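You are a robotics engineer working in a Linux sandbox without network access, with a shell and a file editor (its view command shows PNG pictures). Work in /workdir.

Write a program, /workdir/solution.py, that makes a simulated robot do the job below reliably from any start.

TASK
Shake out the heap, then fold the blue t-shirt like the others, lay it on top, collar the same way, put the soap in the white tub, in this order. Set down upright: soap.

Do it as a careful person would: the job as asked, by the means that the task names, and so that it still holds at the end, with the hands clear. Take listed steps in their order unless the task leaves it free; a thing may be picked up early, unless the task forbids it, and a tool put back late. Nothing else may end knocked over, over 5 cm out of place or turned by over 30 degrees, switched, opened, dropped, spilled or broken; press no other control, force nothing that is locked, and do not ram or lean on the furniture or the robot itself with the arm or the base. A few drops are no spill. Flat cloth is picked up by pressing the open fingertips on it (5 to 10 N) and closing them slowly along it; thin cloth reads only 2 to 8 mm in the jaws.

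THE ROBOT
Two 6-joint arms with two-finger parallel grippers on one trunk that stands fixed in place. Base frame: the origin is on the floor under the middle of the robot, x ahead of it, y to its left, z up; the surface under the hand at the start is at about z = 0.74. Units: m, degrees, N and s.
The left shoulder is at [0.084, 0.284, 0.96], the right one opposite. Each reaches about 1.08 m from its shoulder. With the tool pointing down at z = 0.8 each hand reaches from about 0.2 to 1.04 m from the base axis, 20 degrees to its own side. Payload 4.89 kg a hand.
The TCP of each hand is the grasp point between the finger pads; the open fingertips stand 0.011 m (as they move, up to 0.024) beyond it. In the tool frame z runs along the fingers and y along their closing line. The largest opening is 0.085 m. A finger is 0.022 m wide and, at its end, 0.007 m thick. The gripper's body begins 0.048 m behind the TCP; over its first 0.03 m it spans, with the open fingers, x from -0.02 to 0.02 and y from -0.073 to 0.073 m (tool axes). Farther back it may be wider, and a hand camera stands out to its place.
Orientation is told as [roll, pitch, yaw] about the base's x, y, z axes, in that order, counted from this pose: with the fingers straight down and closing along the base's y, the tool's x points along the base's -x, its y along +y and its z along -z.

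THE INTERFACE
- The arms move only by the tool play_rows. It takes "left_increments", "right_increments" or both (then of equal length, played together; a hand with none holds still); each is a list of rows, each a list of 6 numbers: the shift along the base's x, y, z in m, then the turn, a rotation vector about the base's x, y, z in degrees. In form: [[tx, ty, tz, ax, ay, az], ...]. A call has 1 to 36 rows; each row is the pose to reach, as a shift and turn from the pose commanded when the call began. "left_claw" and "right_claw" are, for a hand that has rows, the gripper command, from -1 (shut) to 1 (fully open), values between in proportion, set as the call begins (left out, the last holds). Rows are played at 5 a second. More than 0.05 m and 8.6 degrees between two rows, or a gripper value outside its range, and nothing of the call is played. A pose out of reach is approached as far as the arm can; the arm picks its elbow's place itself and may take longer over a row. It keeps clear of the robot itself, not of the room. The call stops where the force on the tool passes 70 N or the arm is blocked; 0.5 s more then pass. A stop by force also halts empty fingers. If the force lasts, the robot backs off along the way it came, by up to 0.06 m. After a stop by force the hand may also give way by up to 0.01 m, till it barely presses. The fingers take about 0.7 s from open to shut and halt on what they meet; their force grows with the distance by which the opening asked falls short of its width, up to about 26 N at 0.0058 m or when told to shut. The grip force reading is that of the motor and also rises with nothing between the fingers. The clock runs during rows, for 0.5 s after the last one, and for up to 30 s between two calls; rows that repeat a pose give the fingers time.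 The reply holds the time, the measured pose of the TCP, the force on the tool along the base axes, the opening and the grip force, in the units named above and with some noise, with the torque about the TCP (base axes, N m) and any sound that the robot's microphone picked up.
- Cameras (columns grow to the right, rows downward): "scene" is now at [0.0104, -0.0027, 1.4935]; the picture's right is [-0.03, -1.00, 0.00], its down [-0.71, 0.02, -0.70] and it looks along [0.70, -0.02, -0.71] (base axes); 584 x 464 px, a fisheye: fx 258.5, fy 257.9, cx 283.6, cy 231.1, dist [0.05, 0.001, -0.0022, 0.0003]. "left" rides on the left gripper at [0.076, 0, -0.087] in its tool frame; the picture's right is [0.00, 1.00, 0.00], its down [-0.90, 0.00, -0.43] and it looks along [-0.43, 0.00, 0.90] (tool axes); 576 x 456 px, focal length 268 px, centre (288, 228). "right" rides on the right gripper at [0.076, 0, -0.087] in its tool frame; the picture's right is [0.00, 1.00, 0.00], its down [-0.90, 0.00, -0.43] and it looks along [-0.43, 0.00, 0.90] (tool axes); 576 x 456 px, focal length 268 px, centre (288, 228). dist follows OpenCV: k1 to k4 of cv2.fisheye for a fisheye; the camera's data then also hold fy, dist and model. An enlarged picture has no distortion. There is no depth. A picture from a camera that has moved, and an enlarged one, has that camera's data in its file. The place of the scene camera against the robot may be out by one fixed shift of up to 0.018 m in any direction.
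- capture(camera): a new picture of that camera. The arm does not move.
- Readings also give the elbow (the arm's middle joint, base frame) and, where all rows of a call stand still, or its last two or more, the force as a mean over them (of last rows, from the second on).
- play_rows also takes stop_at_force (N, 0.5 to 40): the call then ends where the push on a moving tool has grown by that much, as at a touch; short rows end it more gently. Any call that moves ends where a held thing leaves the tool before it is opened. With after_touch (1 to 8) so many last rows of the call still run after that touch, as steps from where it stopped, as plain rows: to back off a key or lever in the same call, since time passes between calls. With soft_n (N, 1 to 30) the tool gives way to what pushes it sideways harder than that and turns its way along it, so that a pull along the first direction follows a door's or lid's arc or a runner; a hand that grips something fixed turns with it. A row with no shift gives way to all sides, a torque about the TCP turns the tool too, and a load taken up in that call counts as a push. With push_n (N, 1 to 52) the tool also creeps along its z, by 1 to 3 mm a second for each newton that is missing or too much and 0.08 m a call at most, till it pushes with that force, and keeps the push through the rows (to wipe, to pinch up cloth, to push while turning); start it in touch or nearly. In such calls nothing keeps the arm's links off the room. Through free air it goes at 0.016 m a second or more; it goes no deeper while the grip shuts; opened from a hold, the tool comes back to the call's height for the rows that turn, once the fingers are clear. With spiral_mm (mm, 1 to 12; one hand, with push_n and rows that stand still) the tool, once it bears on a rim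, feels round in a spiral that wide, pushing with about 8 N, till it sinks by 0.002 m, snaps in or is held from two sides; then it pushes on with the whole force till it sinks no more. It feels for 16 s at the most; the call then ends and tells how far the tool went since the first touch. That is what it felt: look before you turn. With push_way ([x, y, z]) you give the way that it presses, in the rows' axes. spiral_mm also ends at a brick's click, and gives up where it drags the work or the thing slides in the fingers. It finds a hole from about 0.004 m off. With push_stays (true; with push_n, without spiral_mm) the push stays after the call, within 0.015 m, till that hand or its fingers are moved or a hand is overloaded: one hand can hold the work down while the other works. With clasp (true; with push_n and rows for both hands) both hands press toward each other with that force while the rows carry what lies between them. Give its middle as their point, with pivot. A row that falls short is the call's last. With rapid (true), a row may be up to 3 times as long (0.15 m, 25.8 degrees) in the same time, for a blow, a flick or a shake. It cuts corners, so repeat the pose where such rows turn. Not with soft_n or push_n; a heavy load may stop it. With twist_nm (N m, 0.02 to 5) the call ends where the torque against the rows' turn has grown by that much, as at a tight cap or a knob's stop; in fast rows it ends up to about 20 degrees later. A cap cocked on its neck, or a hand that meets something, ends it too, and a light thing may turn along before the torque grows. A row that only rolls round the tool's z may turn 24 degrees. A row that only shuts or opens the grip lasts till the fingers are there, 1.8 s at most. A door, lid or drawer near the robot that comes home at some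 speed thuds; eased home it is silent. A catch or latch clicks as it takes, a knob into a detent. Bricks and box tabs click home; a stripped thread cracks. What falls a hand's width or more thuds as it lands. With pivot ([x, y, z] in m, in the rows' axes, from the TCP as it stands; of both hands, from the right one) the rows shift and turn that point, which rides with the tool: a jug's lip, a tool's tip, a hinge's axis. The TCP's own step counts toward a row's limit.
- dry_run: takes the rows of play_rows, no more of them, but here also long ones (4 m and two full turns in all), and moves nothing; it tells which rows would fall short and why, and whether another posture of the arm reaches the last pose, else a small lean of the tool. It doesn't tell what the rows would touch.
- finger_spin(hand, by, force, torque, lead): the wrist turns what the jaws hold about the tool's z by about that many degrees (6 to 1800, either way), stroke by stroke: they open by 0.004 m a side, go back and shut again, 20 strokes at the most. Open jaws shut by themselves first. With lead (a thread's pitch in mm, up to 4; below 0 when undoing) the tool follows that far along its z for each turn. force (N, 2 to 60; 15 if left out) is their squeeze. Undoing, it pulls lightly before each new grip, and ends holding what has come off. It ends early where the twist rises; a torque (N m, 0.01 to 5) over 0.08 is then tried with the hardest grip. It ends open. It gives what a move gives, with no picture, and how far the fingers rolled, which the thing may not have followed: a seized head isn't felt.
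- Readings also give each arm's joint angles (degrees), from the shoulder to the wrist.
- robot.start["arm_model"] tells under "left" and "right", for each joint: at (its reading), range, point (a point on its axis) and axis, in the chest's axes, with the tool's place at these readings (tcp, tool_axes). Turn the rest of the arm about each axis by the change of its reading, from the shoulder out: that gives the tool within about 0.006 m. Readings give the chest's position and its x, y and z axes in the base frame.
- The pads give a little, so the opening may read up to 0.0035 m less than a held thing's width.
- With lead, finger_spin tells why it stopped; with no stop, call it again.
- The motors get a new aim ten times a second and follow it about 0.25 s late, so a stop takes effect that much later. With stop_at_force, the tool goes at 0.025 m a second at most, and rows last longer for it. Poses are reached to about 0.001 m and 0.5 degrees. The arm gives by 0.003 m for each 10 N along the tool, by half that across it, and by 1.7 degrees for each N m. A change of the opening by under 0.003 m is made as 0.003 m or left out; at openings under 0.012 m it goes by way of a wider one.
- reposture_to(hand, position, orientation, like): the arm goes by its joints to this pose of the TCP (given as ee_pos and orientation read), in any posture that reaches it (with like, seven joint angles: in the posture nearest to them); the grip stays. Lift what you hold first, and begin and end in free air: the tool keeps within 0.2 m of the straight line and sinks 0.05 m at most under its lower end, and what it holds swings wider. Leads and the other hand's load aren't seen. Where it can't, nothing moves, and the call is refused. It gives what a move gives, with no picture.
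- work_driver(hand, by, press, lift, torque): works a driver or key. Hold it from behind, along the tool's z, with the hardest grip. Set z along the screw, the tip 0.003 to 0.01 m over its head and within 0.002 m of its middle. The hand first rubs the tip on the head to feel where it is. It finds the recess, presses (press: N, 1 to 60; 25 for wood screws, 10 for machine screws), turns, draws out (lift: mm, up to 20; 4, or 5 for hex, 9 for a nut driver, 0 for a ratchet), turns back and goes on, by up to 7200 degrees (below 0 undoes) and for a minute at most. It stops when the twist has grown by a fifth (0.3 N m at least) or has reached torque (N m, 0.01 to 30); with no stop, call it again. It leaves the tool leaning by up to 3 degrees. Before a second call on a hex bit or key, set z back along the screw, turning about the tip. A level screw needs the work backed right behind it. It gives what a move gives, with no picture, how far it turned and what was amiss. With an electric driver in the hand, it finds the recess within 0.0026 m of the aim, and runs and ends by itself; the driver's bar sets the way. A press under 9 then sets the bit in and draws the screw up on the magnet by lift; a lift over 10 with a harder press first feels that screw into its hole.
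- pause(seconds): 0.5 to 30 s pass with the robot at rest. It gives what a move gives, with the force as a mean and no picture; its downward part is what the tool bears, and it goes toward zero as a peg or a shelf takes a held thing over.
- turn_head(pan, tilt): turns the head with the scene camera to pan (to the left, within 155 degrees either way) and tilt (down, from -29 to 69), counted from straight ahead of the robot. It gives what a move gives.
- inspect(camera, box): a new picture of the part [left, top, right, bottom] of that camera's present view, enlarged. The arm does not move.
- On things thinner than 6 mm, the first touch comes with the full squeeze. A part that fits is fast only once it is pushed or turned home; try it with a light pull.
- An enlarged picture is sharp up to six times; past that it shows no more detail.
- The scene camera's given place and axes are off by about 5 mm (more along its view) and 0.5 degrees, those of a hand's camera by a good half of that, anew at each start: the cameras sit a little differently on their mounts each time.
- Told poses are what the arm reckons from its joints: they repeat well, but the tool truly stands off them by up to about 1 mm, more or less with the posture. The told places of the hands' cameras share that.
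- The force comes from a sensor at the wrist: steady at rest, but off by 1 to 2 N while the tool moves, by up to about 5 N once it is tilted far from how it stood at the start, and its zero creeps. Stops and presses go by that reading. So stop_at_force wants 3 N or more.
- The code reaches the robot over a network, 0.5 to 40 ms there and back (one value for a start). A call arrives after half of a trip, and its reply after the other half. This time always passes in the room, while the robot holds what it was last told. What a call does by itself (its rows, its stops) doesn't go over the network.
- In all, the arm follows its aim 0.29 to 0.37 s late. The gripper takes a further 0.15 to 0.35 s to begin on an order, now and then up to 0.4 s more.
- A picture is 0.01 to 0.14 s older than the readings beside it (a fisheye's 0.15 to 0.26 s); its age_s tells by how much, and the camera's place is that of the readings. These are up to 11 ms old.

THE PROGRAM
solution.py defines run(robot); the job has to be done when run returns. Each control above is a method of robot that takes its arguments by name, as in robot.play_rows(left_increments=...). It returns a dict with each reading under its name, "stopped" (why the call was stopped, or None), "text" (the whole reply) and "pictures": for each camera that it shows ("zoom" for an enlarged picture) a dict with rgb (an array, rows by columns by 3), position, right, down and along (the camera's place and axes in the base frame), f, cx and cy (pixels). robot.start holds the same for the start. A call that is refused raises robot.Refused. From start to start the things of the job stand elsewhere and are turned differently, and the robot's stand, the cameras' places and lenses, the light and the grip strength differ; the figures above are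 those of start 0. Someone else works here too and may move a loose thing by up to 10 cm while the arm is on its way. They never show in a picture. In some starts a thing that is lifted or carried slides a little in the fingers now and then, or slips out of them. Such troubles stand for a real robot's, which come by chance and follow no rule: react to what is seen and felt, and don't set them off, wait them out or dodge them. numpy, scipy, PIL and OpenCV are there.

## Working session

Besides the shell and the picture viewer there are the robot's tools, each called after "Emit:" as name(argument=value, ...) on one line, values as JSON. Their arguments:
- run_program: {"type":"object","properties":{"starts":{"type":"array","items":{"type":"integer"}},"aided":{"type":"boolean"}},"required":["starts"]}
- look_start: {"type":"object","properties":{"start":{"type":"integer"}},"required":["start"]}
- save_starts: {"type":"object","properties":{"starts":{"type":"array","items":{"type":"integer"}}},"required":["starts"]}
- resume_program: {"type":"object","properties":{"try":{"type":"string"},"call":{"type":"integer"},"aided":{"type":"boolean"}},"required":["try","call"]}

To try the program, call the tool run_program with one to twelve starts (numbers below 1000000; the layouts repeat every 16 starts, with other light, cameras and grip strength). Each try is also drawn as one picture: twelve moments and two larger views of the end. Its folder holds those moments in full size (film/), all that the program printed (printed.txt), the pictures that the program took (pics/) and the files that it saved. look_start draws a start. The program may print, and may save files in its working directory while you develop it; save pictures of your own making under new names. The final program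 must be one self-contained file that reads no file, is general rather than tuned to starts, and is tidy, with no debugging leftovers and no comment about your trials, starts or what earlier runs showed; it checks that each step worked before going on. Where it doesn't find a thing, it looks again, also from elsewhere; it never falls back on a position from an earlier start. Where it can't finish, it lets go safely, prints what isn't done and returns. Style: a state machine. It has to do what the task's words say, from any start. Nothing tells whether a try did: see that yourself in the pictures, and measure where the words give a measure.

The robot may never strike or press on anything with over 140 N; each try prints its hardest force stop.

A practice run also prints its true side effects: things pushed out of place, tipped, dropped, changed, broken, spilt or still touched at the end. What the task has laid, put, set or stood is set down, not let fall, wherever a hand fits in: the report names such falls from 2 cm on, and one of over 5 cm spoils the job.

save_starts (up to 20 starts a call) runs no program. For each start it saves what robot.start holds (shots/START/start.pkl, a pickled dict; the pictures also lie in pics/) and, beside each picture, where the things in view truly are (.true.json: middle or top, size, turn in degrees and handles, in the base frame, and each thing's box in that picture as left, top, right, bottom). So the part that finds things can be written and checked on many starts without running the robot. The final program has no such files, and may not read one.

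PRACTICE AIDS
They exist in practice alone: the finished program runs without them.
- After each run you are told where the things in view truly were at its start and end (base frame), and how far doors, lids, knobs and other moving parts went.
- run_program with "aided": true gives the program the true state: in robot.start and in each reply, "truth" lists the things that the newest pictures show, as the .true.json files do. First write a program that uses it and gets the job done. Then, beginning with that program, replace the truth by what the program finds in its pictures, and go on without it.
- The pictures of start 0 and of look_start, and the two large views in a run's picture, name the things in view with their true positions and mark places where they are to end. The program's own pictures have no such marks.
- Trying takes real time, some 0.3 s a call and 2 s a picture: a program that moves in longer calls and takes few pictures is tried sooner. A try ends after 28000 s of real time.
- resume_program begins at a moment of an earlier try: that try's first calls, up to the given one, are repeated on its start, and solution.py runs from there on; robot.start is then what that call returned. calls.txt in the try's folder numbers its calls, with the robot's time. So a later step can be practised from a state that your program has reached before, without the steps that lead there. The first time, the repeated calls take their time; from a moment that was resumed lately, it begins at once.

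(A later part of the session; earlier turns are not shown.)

```bash
cd /workdir; cat dev/tail.py dev/x7.py dev/x8.py dev/summ.py dev/t_pile.py dev/build.py dev/mont.py; ls runs | tail -30; nproc
```

```text
# ---- development only
import sys, os, re, time, pickle, traceback
from PIL import Image
DEV = dict(n=0, k=0, truth={}, pic=None, t0=time.time())
def truth(name='blue t-shirt'): return DEV['truth'].get(name)
def startno(): return int(re.search(r'start(\d+)', os.getcwd()).group(1))
_call = Body.call
def call(s, name, **k):
    r = _call(s, name, **k); DEV['n'] += 1
    for t in r.get('truth') or []: DEV['truth'][t['name']] = t
    for p in (r.get('pictures') or {}).values(): DEV['pic'] = p
    extra = [l for l in r['text'].split('\n') if not l.startswith(('left_', 'right_', 'chest', 'head', 'time_s', 'left joints', 'right joints', 'stops so'))]
    if name in ('play_rows', 'pause'):
        f = lambda h: '%s(%.3f %.3f %.3f|%.0f %.0f %.0f) F%.0f,%.0f,%.0f o%.1f' % (h[0], *s.pose(h), *s.now[h + '_wrist_force'], s.opening(h) * 1000)
        print('  #%d t%.0f' % (DEV['n'], s.now['time_s']), *[f(h) for h in HANDS if h + '_increments' in k], *extra)
    return r
Body.call = call
_rows = Body.rows
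def rows(s, paths, speed):
    r = _rows(s, paths, speed); g = min(s.gap(dict(zip(paths, x))) for x in r[::2])
    if g < 0.03: print('  gap %.3f' % g)
    return r
Body.rows = rows
def keep(job, tag, view=None, pic=None):
    DEV['k'] += 1; name = 'v%02d_%s' % (DEV['k'], tag)
    Image.fromarray(view.rgb if view else pic['rgb']).save(name + '.png')
    t = truth(); print('PIC', name, 'call', DEV['n'], t and (t['own_corners'], t['neck'], t['lies_open'], t['top_z']))
    if view: pickle.dump(dict(cam=DEV['pic'], E=job.edge, yc=job.lane, truth=t, state={k: (vars(v) if isinstance(v, Box) else v) for k, v in vars(job).items() if k in ('edge', 'lane', 'pile', 'tub', 'soap', 'history')} | ({'frame': (job.frame.origin, job.frame.up)} if job.frame else {})), open(name + '.pkl', 'wb'))
def side_view(job, tag, centre, half=0.25):
    keep(job, tag, pic=job.body.enlarge('scene', job.body.capture('scene'), np.array(centre), (half, half)))
_look = Bench.look
def look(s, *a, **k):
    sh = _look(s, *a, **k)
    if sh is None: print('  no shirt'); return sh
    keep(s, s.history[-1] if s.history else 'heap', sh.view)
    hem = sh.hem(); print('  lane %.3f' % s.lane, 'hem', hem and (hem.corners.round(2).tolist(), bool(hem.is_open)), 'print', sh.shows_print, 'tub', s.tub.centre.round(3), 'soap', s.soap.centre.round(3), 'open %.2f' % (area_of(sh.outline) / SHIRT_AREA))
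    if s.frame is not None and DEV.get('state') == 'check_strip': print('SPAN', ' '.join('%.2f:(%.3f %.3f)' % (u, *s.frame.span(sh.outline, u)) for u in (0.05, 0.12, 0.2, 0.3, 0.4, 0.46)), 'len %.3f' % s.frame.reach(sh.outline, 0)[1])
    return sh
Bench.look = look
_lp = Bench.look_at_pile
def look_at_pile(s):
    sh = _lp(s)
    if sh: keep(s, 'pile', sh.view); side_view(s, 'pileside', s.pile.centre, 0.17)
    return sh
Bench.look_at_pile = look_at_pile
_flaws = Packet.flaws
def flaws(s, model, slack):
    size = np.array(s.box.size[:2]); sun = s.sun is not None and np.array(s.frame.measure(s.sun))
    print('PACKET size', size.round(3), 'model', np.round(model.size[:2], 3), 'out %.3f fill %.3f' % (s.sticks_out, area_of(s.outline) / size.prod()), 'sun', sun is not False and np.round([size[0] / 2 - sun[0], sun[1]], 3),
          'offset', ((s.box.centre - model.centre) @ model.axes.T).round(3), 'turn %.1f' % (s.box.yaw - model.yaw))
    return _flaws(s, model, slack)
Packet.flaws = flaws
def logged(f):
    def g(s): DEV['state'] = f.__name__; print('STATE', f.__name__, s.move if f.__name__ == 'spread' else '', 't%.0f real %.0f call %d' % (s.body.now['time_s'], time.time() - DEV['t0'], DEV['n'])); return f(s)
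    g.__name__ = f.__name__; return g
for _n in ('survey examine draw retrieve spread smooth check_strip fold_side fold_half check_packet stack check_stack align check_soap move_soap right_soap').split():
    if hasattr(Job, _n): setattr(Job, _n, logged(getattr(Job, _n)))
_comb = Bench.comb
def comb(s, ways, *a, **k):
    if DEV.get('state') in DEV.get('watch', ()):
        side_view(s, 'held_' + DEV['state'], np.mean([s.body.pose(h)[:2] for h in ways], 0) - [0.05, 0], 0.22)
    return _comb(s, ways, *a, **k)
Bench.comb = comb
def restore(robot, path):
    if 'left_ee_pos' not in robot.start: robot.start.update(robot.pause(seconds=0.5))
    if 'arm_model' not in robot.start: robot.start['arm_model'] = pickle.load(open('/workdir/shots/0/start.pkl', 'rb'))['arm_model']
    job = Job(robot)
    for k, v in pickle.load(open(path, 'rb'))['state'].items(): setattr(job, k, Box(**v) if isinstance(v, dict) else Frame(*v) if k == 'frame' else v)
    return job
def go(job, state):
    job.survey = lambda: state
    job.run()
def main(robot): Job(robot).run()
def run(robot):
    sys.stdout = open('log.txt', 'w', buffering=1)
    try: main(robot)
    except Exception: traceback.print_exc(file=sys.stdout)
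    print('END real %.0f' % (time.time() - DEV['t0']))
def main(robot):
    job = Job(robot); job.MOST_ACTIONS = 22; job.MOST_TROUBLES = 8; job.run()
def main(robot):
    job = restore(robot, '/workdir/runs/031_start60/v08_fold_side.pkl'); job.history = ['hem', 'fold_side', 'fold_side']; job.MOST_ACTIONS = 4
    _move = Body.move
    def move(s, paths, *a, **k):
        watch = DEV.get('state') == 'fold_half' and all(s.opening(h) < 0.015 for h in HANDS)
        def shots(tag):
            side_view(job, tag, job.spot(0.2), 0.3)
            for h in HANDS: keep(job, tag + '_' + h, pic=s.capture(h))
        if watch and len(paths['left']) > 4:
            shots('drawn'); _move(s, {h: p[:3] for h, p in paths.items()}, *a, **k); shots('mid')
            r = _move(s, {h: p[3:] for h, p in paths.items()}, *a, **k); shots('end'); return r
        if watch: shots('held')
        return _move(s, paths, *a, **k)
    Body.move = move
    go(job, job.check_strip)
import sys,glob,re
for d in sorted(glob.glob(f'/workdir/runs/{sys.argv[1]}_start*'),key=lambda s:int(s.split('start')[1])):
    if len(sys.argv)>2 and d.split('start')[1] not in sys.argv[2:]: continue
    out=[]
    for l in open(d+'/log.txt'):
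        l=l.rstrip()
        if l.startswith('STATE'):
            w=l.split(); n=w[2] if w[1]=='spread' else w[1]
            if not n.startswith(('check','examine','survey')): out.append(n)
        elif l.startswith('PIC'): out.append('['+l.split()[1][1:3]+']') if 'side_' not in l and 'pileside' not in l else None
        elif l.startswith(('  #','  lane','  gap','SPAN','PACKET','  no shirt')): pass
        else: out.append('<'+l[:110]+'>')
    print('==',d.split('start')[1],' '.join(out))
import sys; sys.path.insert(0,'/workdir/dev')
from t_tub import *
ims=[]
for f in sorted(glob.glob('/workdir/runs/03[01]_start*/pics/006_zoom.png')):
    n=int(re.search(r'start(\d+)',f).group(1)); t=TR[n%16]['folded red t-shirt']; c=np.array(t['centre'][:2]); p=load(f)
    v=m.View(p,c,(0.2,0.2),grain=0.001); b=v.find_pile()
    print(n,b and ((b.centre-c).round(3),np.round(b.size,3),round(m.wrap(b.yaw-t['yaw']-90),1)),t['size'])
    if n in(60,44):
        k=np.zeros_like(v.rgb); k[v.wood]=(200,120,0); k[v.white]=255; k[v.red]=(255,0,0); k[v.teal]=(0,150,150); k[v.blue]=(0,0,255); ims.append(np.vstack([v.rgb,k]))
for f in ['/workdir/runs/031_start51/pics/003_scene.png']:
    n=51; t=TR[n%16]['folded red t-shirt']; c=np.array(t['centre'][:2]); p=load(f)
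    v=m.View(p,(0.75,0.05),(0.45,0.8),grain=0.003); print(v.find_pile(),v.find_tub())
    k=np.zeros_like(v.rgb); k[v.wood]=(200,120,0); k[v.white]=255; k[v.red]=(255,0,0); k[v.teal]=(0,150,150); k[v.blue]=(0,0,255); ims.append(np.array(Image.fromarray(np.vstack([v.rgb,k])).resize((710,800))))
Image.fromarray(np.hstack(ims)).save('/workdir/dev/v/m.png')
import sys,glob
# build.py [final] : parts -> dev/sol.py ; solution.py = sol (+ dev tail unless final)
src=''.join(open(f).read() for f in sorted(glob.glob('/workdir/dev/parts/[1-9]*.py'))).rstrip()+'\n'
open('/workdir/dev/sol.py','w').write(src)
if 'final' in sys.argv: open('/workdir/solution.py','w').write(src)
else:
    tail=open('/workdir/dev/tail.py').read()
    for a in sys.argv[1:]: tail+='\n'+open(f'/workdir/dev/{a}.py').read()
    open('/workdir/solution.py','w').write(src+'\n\n'+tail)
import sys,numpy as np,glob
from PIL import Image,ImageDraw
# mont.py out cols width files...
out,cols,w=sys.argv[1],int(sys.argv[2]),int(sys.argv[3]); fs=sys.argv[4:]
fs=[f for f in fs if "*" not in f]; ims=[Image.open(f).convert("RGB") for f in fs]
ims=[i.resize((w,int(i.height*w/i.width)),Image.LANCZOS) for i in ims]
h=max(i.height for i in ims); rows=(len(ims)+cols-1)//cols
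M=Image.new('RGB',(w*cols,h*rows))
for k,(i,f) in enumerate(zip(ims,fs)):
    ImageDraw.Draw(i).text((3,3),f.split('/')[-1][:-4],fill=(255,255,0))
    M.paste(i,(k%cols*w,k//cols*h))
M.save(out)
025_start7
026_start7
027_start7
028_start7
029_start7
030_start32
030_start33
030_start34
030_start35
030_start36
030_start37
030_start38
030_start39
030_start41
030_start43
030_start44
030_start47
031_start48
031_start49
031_start50
031_start51
031_start52
031_start53
031_start54
031_start55
031_start57
031_start59
031_start60
031_start63
032_start60
2
```

```bash
cd /workdir; python3 dev/summ.py 031
```

```text
== 48 [01] draw [02] open [03] draw [04] draw [05] open <spread: a move ended early: out of reach> [06] draw [07] draw [08] open [09] hem [10] fold_side [11] fold_side [12] fold_side <fold_side: a hand does not hold the cloth> [13] fold_half [14] stack [15] move_soap <END real 2510>
== 49 [01] draw [02] open [03] open [04] side [05] side [06] draw [07] open [08] draw [09] open [10] side [11] draw [12] draw [13] open [14] open [15] open [16] draw [17] open [18] hem [19] fold_side [20] [21] hem [22] smooth [23] side <Not done: shake out the heap, fold the shirt, lay it on the pile, put the soap in the tub> <END real 4598>
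== 50 [01] draw [02] open [03] open [04] side [05] side [06] draw [07] open [08] draw [09] open [10] open [11] hem [12] smooth [13] smooth [14] smooth [15] side [16] side [17] side [18] open [19] open [20] hem [21] fold_side [22] fold_side <Not done: fold the shirt, lay it on the pile, put the soap in the tub> <END real 4349>
== 51 <survey: the pile or the white tub is not in view> <survey: the pile or the white tub is not in view> <survey: the pile or the white tub is not in view> <survey: the pile or the white tub is not in view> <survey: the pile or the white tub is not in view> <survey: the pile or the white tub is not in view> <survey: the pile or the white tub is not in view> <survey: the pile or the white tub is not in view> <Not done: shake out the heap, fold the shirt, lay it on the pile, put the soap in the tub> <END real 105>
== 52 [01] draw [02] open [03] open [04] side [05] open [06] open [07] open [08] side [09] side [10] hem [11] open [12] open [13] hem [14] hem [15] smooth [16] smooth [17] side [18] open [19] open [20] hem [21] open [22] hem <Not done: shake out the heap, fold the shirt, lay it on the pile, put the soap in the tub> <END real 4706>
== 53 [01] draw [02] open [03] open [04] open [05] hem [06] smooth [07] fold_side [08] fold_side [09] fold_half [10] stack [11] <The shirt does not lie neatly on the pile: size> retrieve [13] open [14] hem [15] fold_side [16] fold_side [17] fold_half [18] stack [19] <The shirt does not lie neatly on the pile: size> retrieve [21] open [22] open [23] hem [24] fold_side <Not done: fold the shirt, lay it on the pile, put the soap in the tub> <END real 4309>
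== 54 [01] draw [02] open [03] open [04] open [05] side [06] open [07] open [08] open [09] open [10] side [11] open [12] open [13] side [14] open [15] draw [16] draw [17] open [18] open [19] open [20] open [21] hem [22] hem <Not done: shake out the heap, fold the shirt, lay it on the pile, put the soap in the tub> <END real 4525>
== 55 [01] draw [02] open [03] open [04] open [05] hem [06] fold_side [07] fold_side [08] fold_side [09] fold_side [10] [11] draw [12] draw [13] open <spread: a move ended early: out of reach> [14] draw [15] draw [16] open [17] open [18] hem [19] open [20] hem [21] hem [22] fold_side [23] fold_side <Not done: fold the shirt, lay it on the pile, put the soap in the tub> <END real 3897>
== 57 [01] draw [02] open [03] open [04] draw [05] open [06] hem [07] fold_side [08] fold_side [09] fold_half [10] stack [11] move_soap <END real 2328>
== 59 [01] draw [02] open [03] draw [04] open [05] side [06] hem [07] fold_side [08] fold_side [09] fold_half <fold_half: a move ended early: out of reach> [10] [11] [12] open [13] open <spread: a hand does not hold the cloth> [14] draw [15] draw [16] open [17] open [18] hem [19] hem [20] side [21] open [22] hem [23] side [24] hem <Not done: shake out the heap, fold the shirt, lay it on the pile, put the soap in the tub> <END real 4413>
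== 60 [01] draw [02] open [03] open [04] open [05] hem [06] fold_side [07] fold_side [08] fold_half [09] <The fold is not neat: collar to the side> [10] open [11] open [12] open [13] open [14] draw [15] draw [16] open [17] open [18] open [19] side [20] draw [21] open [22] hem [23] smooth <Not done: shake out the heap, fold the shirt, lay it on the pile, put the soap in the tub> <END real 4517>
== 63 [01] draw [02] open [03] open [04] side [05] open [06] draw [07] draw [08] open [09] open [10] open [11] draw [12] open [13] side [14] open [15] draw [16] draw [17] draw [18] retrieve [19] open [20] open [21] open [22] draw <Not done: shake out the heap, fold the shirt, lay it on the pile, put the soap in the tub> <END real 5004>
```

```bash
cd /workdir; python3 dev/mont.py dev/v/a.png 8 240 runs/031_start50/v*.png runs/031_start52/v*.png; python3 dev/mont.py dev/v/b.png 8 240 runs/031_start54/v*.png runs/031_start49/v*.png
```

```text
(no output)
```

View /workdir/dev/v/a.png

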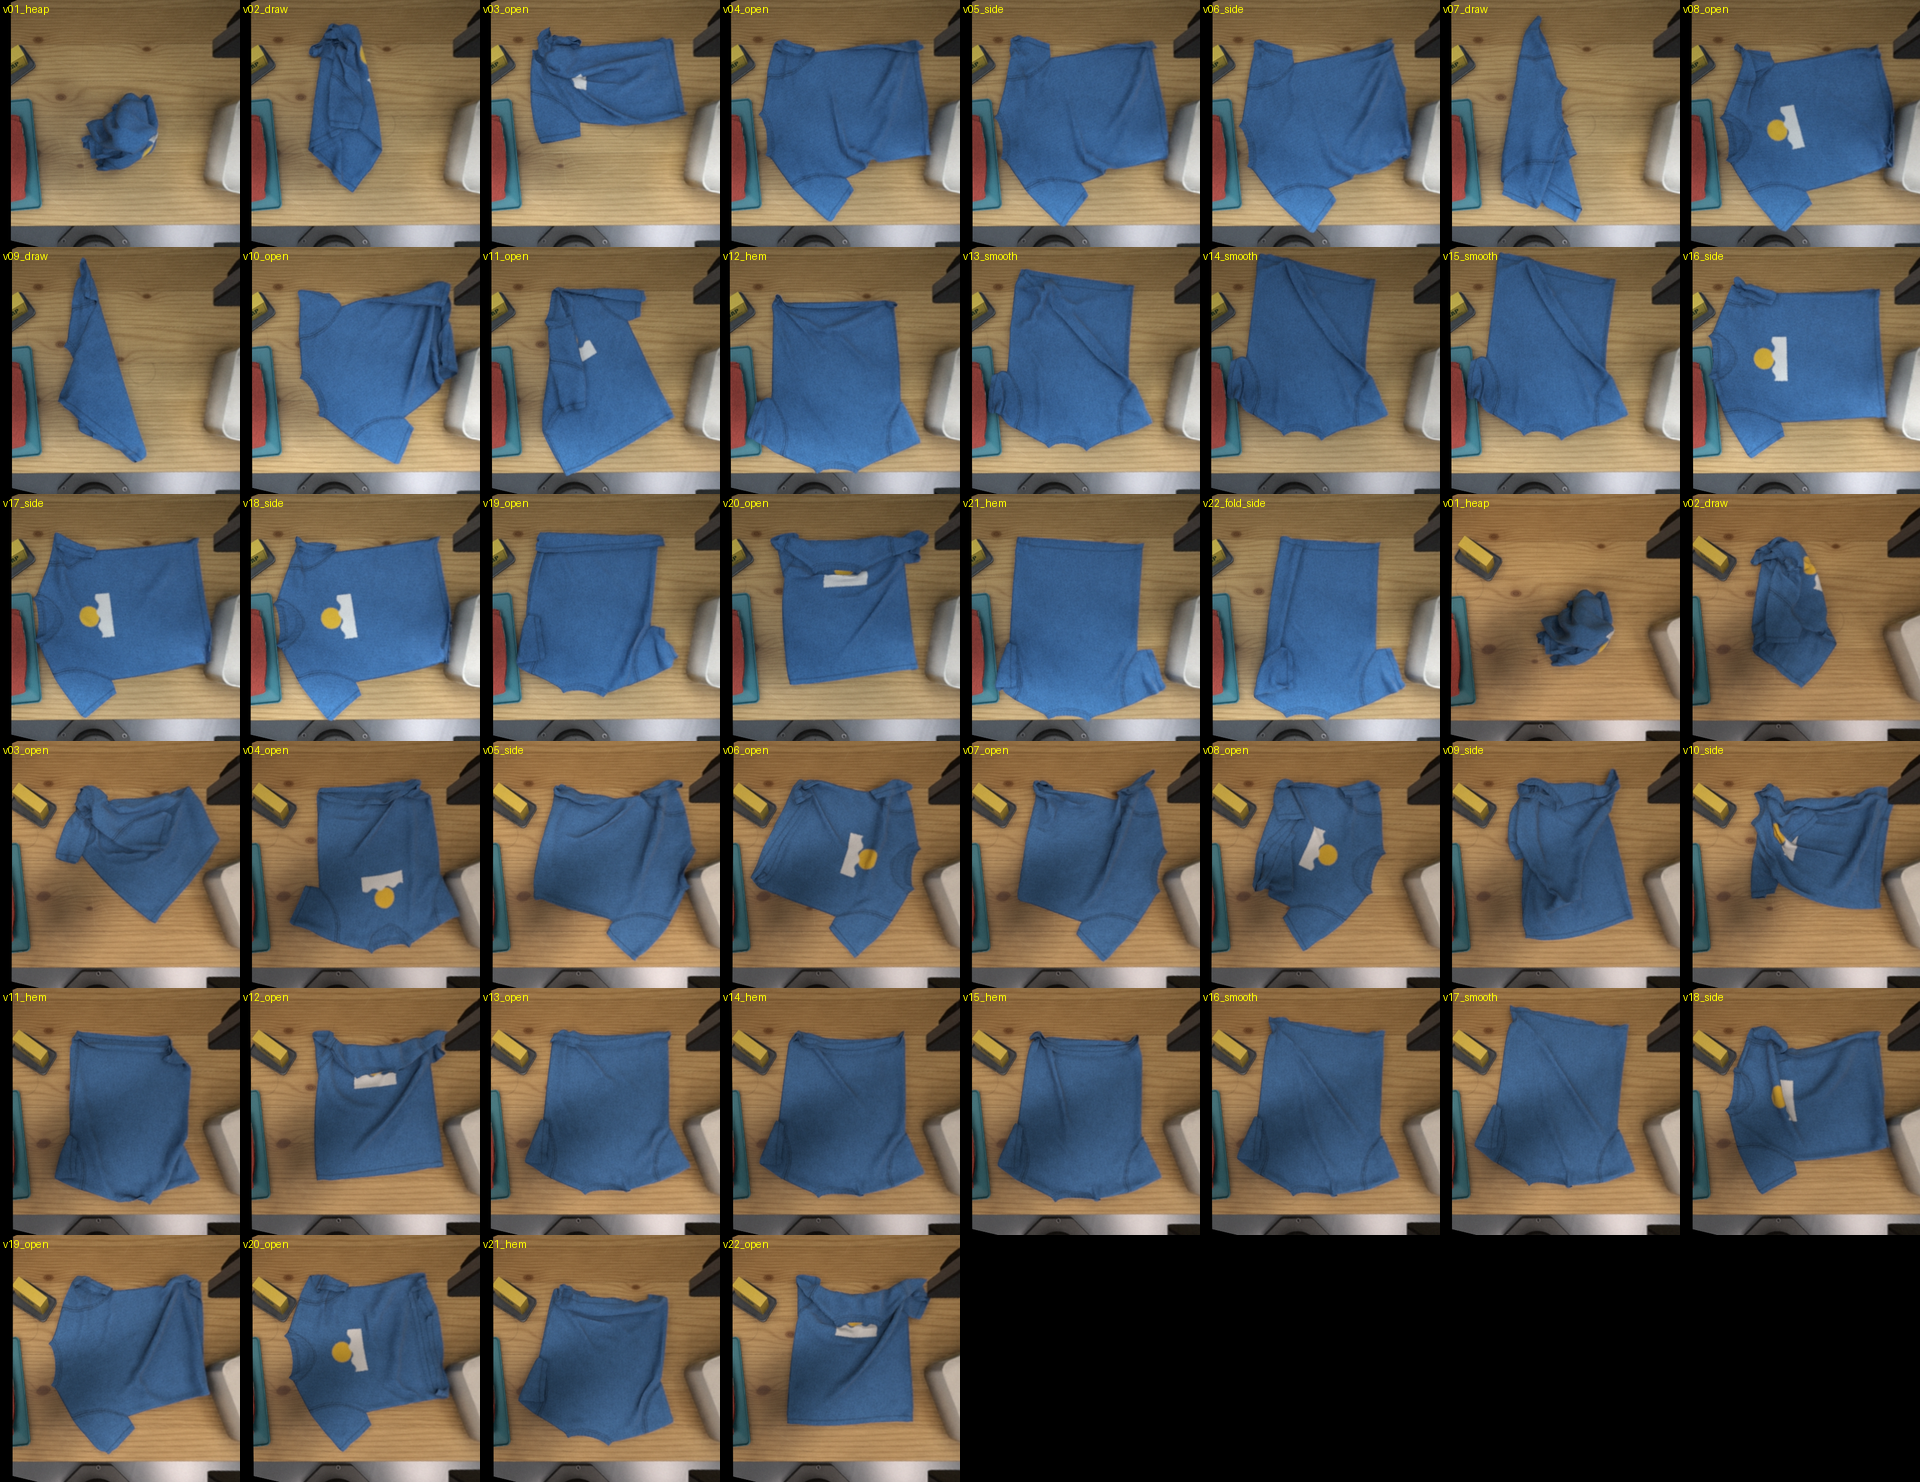

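View /workdir/dev/v/b.png

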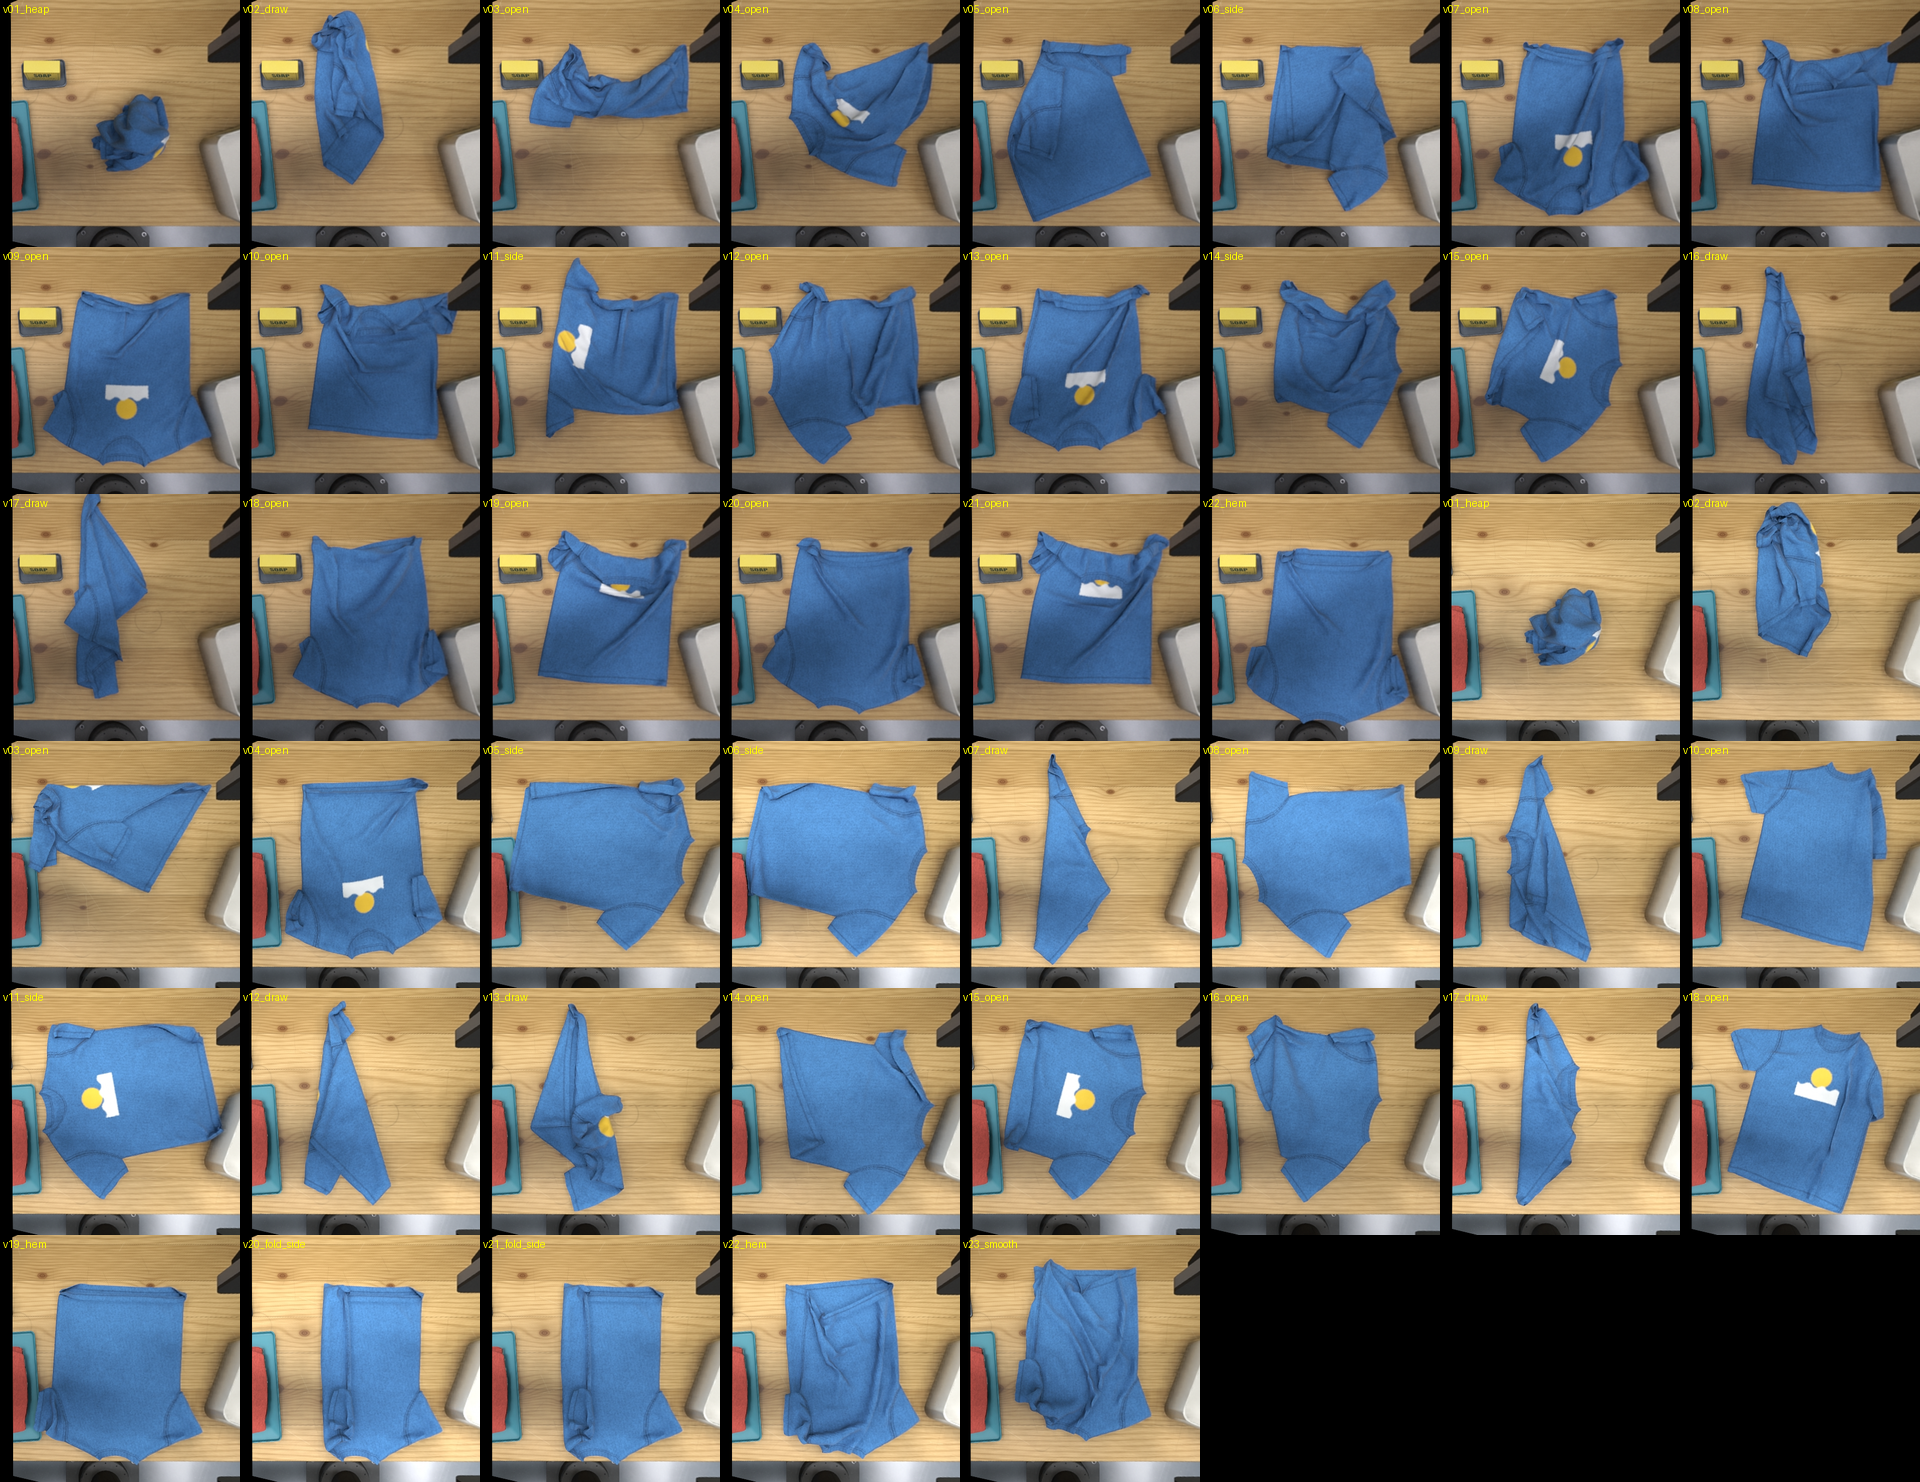

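```bash
cd /workdir; ls runs/032_start60/*.png; python3 dev/mont.py dev/v/a.png 4 480 runs/032_start60/v*.png; python3 dev/mont.py dev/v/b.png 8 240 runs/031_start59/v*.png runs/031_start63/v*.png; grep -v "^  #" runs/032_start60/log.txt | cut -c1-220
```

```text
runs/032_start60/film.png
runs/032_start60/v01_fold_side.png
runs/032_start60/v02_held.png
runs/032_start60/v03_held_left.png
runs/032_start60/v04_held_right.png
runs/032_start60/v05_drawn.png
runs/032_start60/v06_drawn_left.png
runs/032_start60/v07_drawn_right.png
runs/032_start60/v08_mid.png
runs/032_start60/v09_mid_left.png
runs/032_start60/v10_mid_right.png
runs/032_start60/v11_end.png
runs/032_start60/v12_end_left.png
runs/032_start60/v13_end_right.png
STATE check_strip  t199 real 907 call 0
PIC v01_fold_side call 4 ([[1.018, 0.13, 0.759], [1.015, 0.085, 0.763], [0.631, 0.101, 0.767], [0.629, 0.125, 0.761]], [0.544, 0.109, 0.742], 0.49, 0.775)
  lane 0.120 hem None print False tub [ 0.726 -0.301] soap [0.902 0.403] open 0.48
SPAN 0.05:(-0.094 0.085) 0.12:(-0.095 0.083) 0.20:(-0.096 0.086) 0.30:(-0.096 0.088) 0.40:(-0.092 0.091) 0.46:(-0.085 0.092) len 0.489
STATE fold_half  t200 real 914 call 4
PIC v02_held call 9 ([[1.006, 0.132, 0.758], [1.006, 0.08, 0.76], [0.615, 0.098, 0.768], [0.613, 0.124, 0.761]], [0.552, 0.111, 0.743], 0.47, 0.775)
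PIC v03_held_left call 10 ([[1.006, 0.132, 0.758], [1.006, 0.08, 0.76], [0.615, 0.098, 0.768], [0.613, 0.124, 0.761]], [0.552, 0.111, 0.743], 0.47, 0.775)
PIC v04_held_right call 11 ([[1.006, 0.132, 0.758], [1.006, 0.08, 0.76], [0.615, 0.098, 0.768], [0.613, 0.124, 0.761]], [0.552, 0.111, 0.743], 0.47, 0.775)
PIC v05_drawn call 14 ([[0.824, 0.12, 0.758], [0.824, 0.065, 0.757], [0.434, 0.094, 0.764], [0.432, 0.123, 0.76]], [0.372, 0.109, 0.758], 0.46, 0.775)
PIC v06_drawn_left call 15 ([[0.824, 0.12, 0.758], [0.824, 0.065, 0.757], [0.434, 0.094, 0.764], [0.432, 0.123, 0.76]], [0.372, 0.109, 0.758], 0.46, 0.774)
PIC v07_drawn_right call 16 ([[0.824, 0.12, 0.758], [0.824, 0.065, 0.757], [0.434, 0.094, 0.763], [0.432, 0.123, 0.76]], [0.372, 0.109, 0.758], 0.46, 0.774)
PIC v08_mid call 19 ([[0.824, 0.121, 0.758], [0.824, 0.064, 0.757], [0.669, 0.079, 0.798], [0.632, 0.164, 0.78]], [0.586, 0.113, 0.914], 0.29, 0.925)
PIC v09_mid_left call 20 ([[0.824, 0.121, 0.758], [0.824, 0.064, 0.757], [0.669, 0.078, 0.798], [0.626, 0.17, 0.78]], [0.586, 0.113, 0.914], 0.29, 0.925)
PIC v10_mid_right call 21 ([[0.824, 0.121, 0.758], [0.824, 0.064, 0.757], [0.669, 0.077, 0.798], [0.635, 0.159, 0.78]], [0.586, 0.113, 0.914], 0.29, 0.925)
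PIC v11_end call 24 ([[0.827, 0.118, 0.756], [0.826, 0.063, 0.756], [0.736, 0.066, 0.748], [0.695, 0.163, 0.754]], [0.8, 0.116, 0.77], 0.24, 0.777)
PIC v12_end_left call 25 ([[0.827, 0.118, 0.756], [0.826, 0.063, 0.756], [0.736, 0.066, 0.748], [0.695, 0.163, 0.754]], [0.8, 0.116, 0.77], 0.24, 0.776)
PIC v13_end_right call 26 ([[0.827, 0.118, 0.756], [0.826, 0.063, 0.756], [0.736, 0.066, 0.748], [0.695, 0.163, 0.754]], [0.8, 0.116, 0.77], 0.24, 0.776)
Not done: shake out the heap, fold the shirt, lay it on the pile, put the soap in the tub
END real 1123
```

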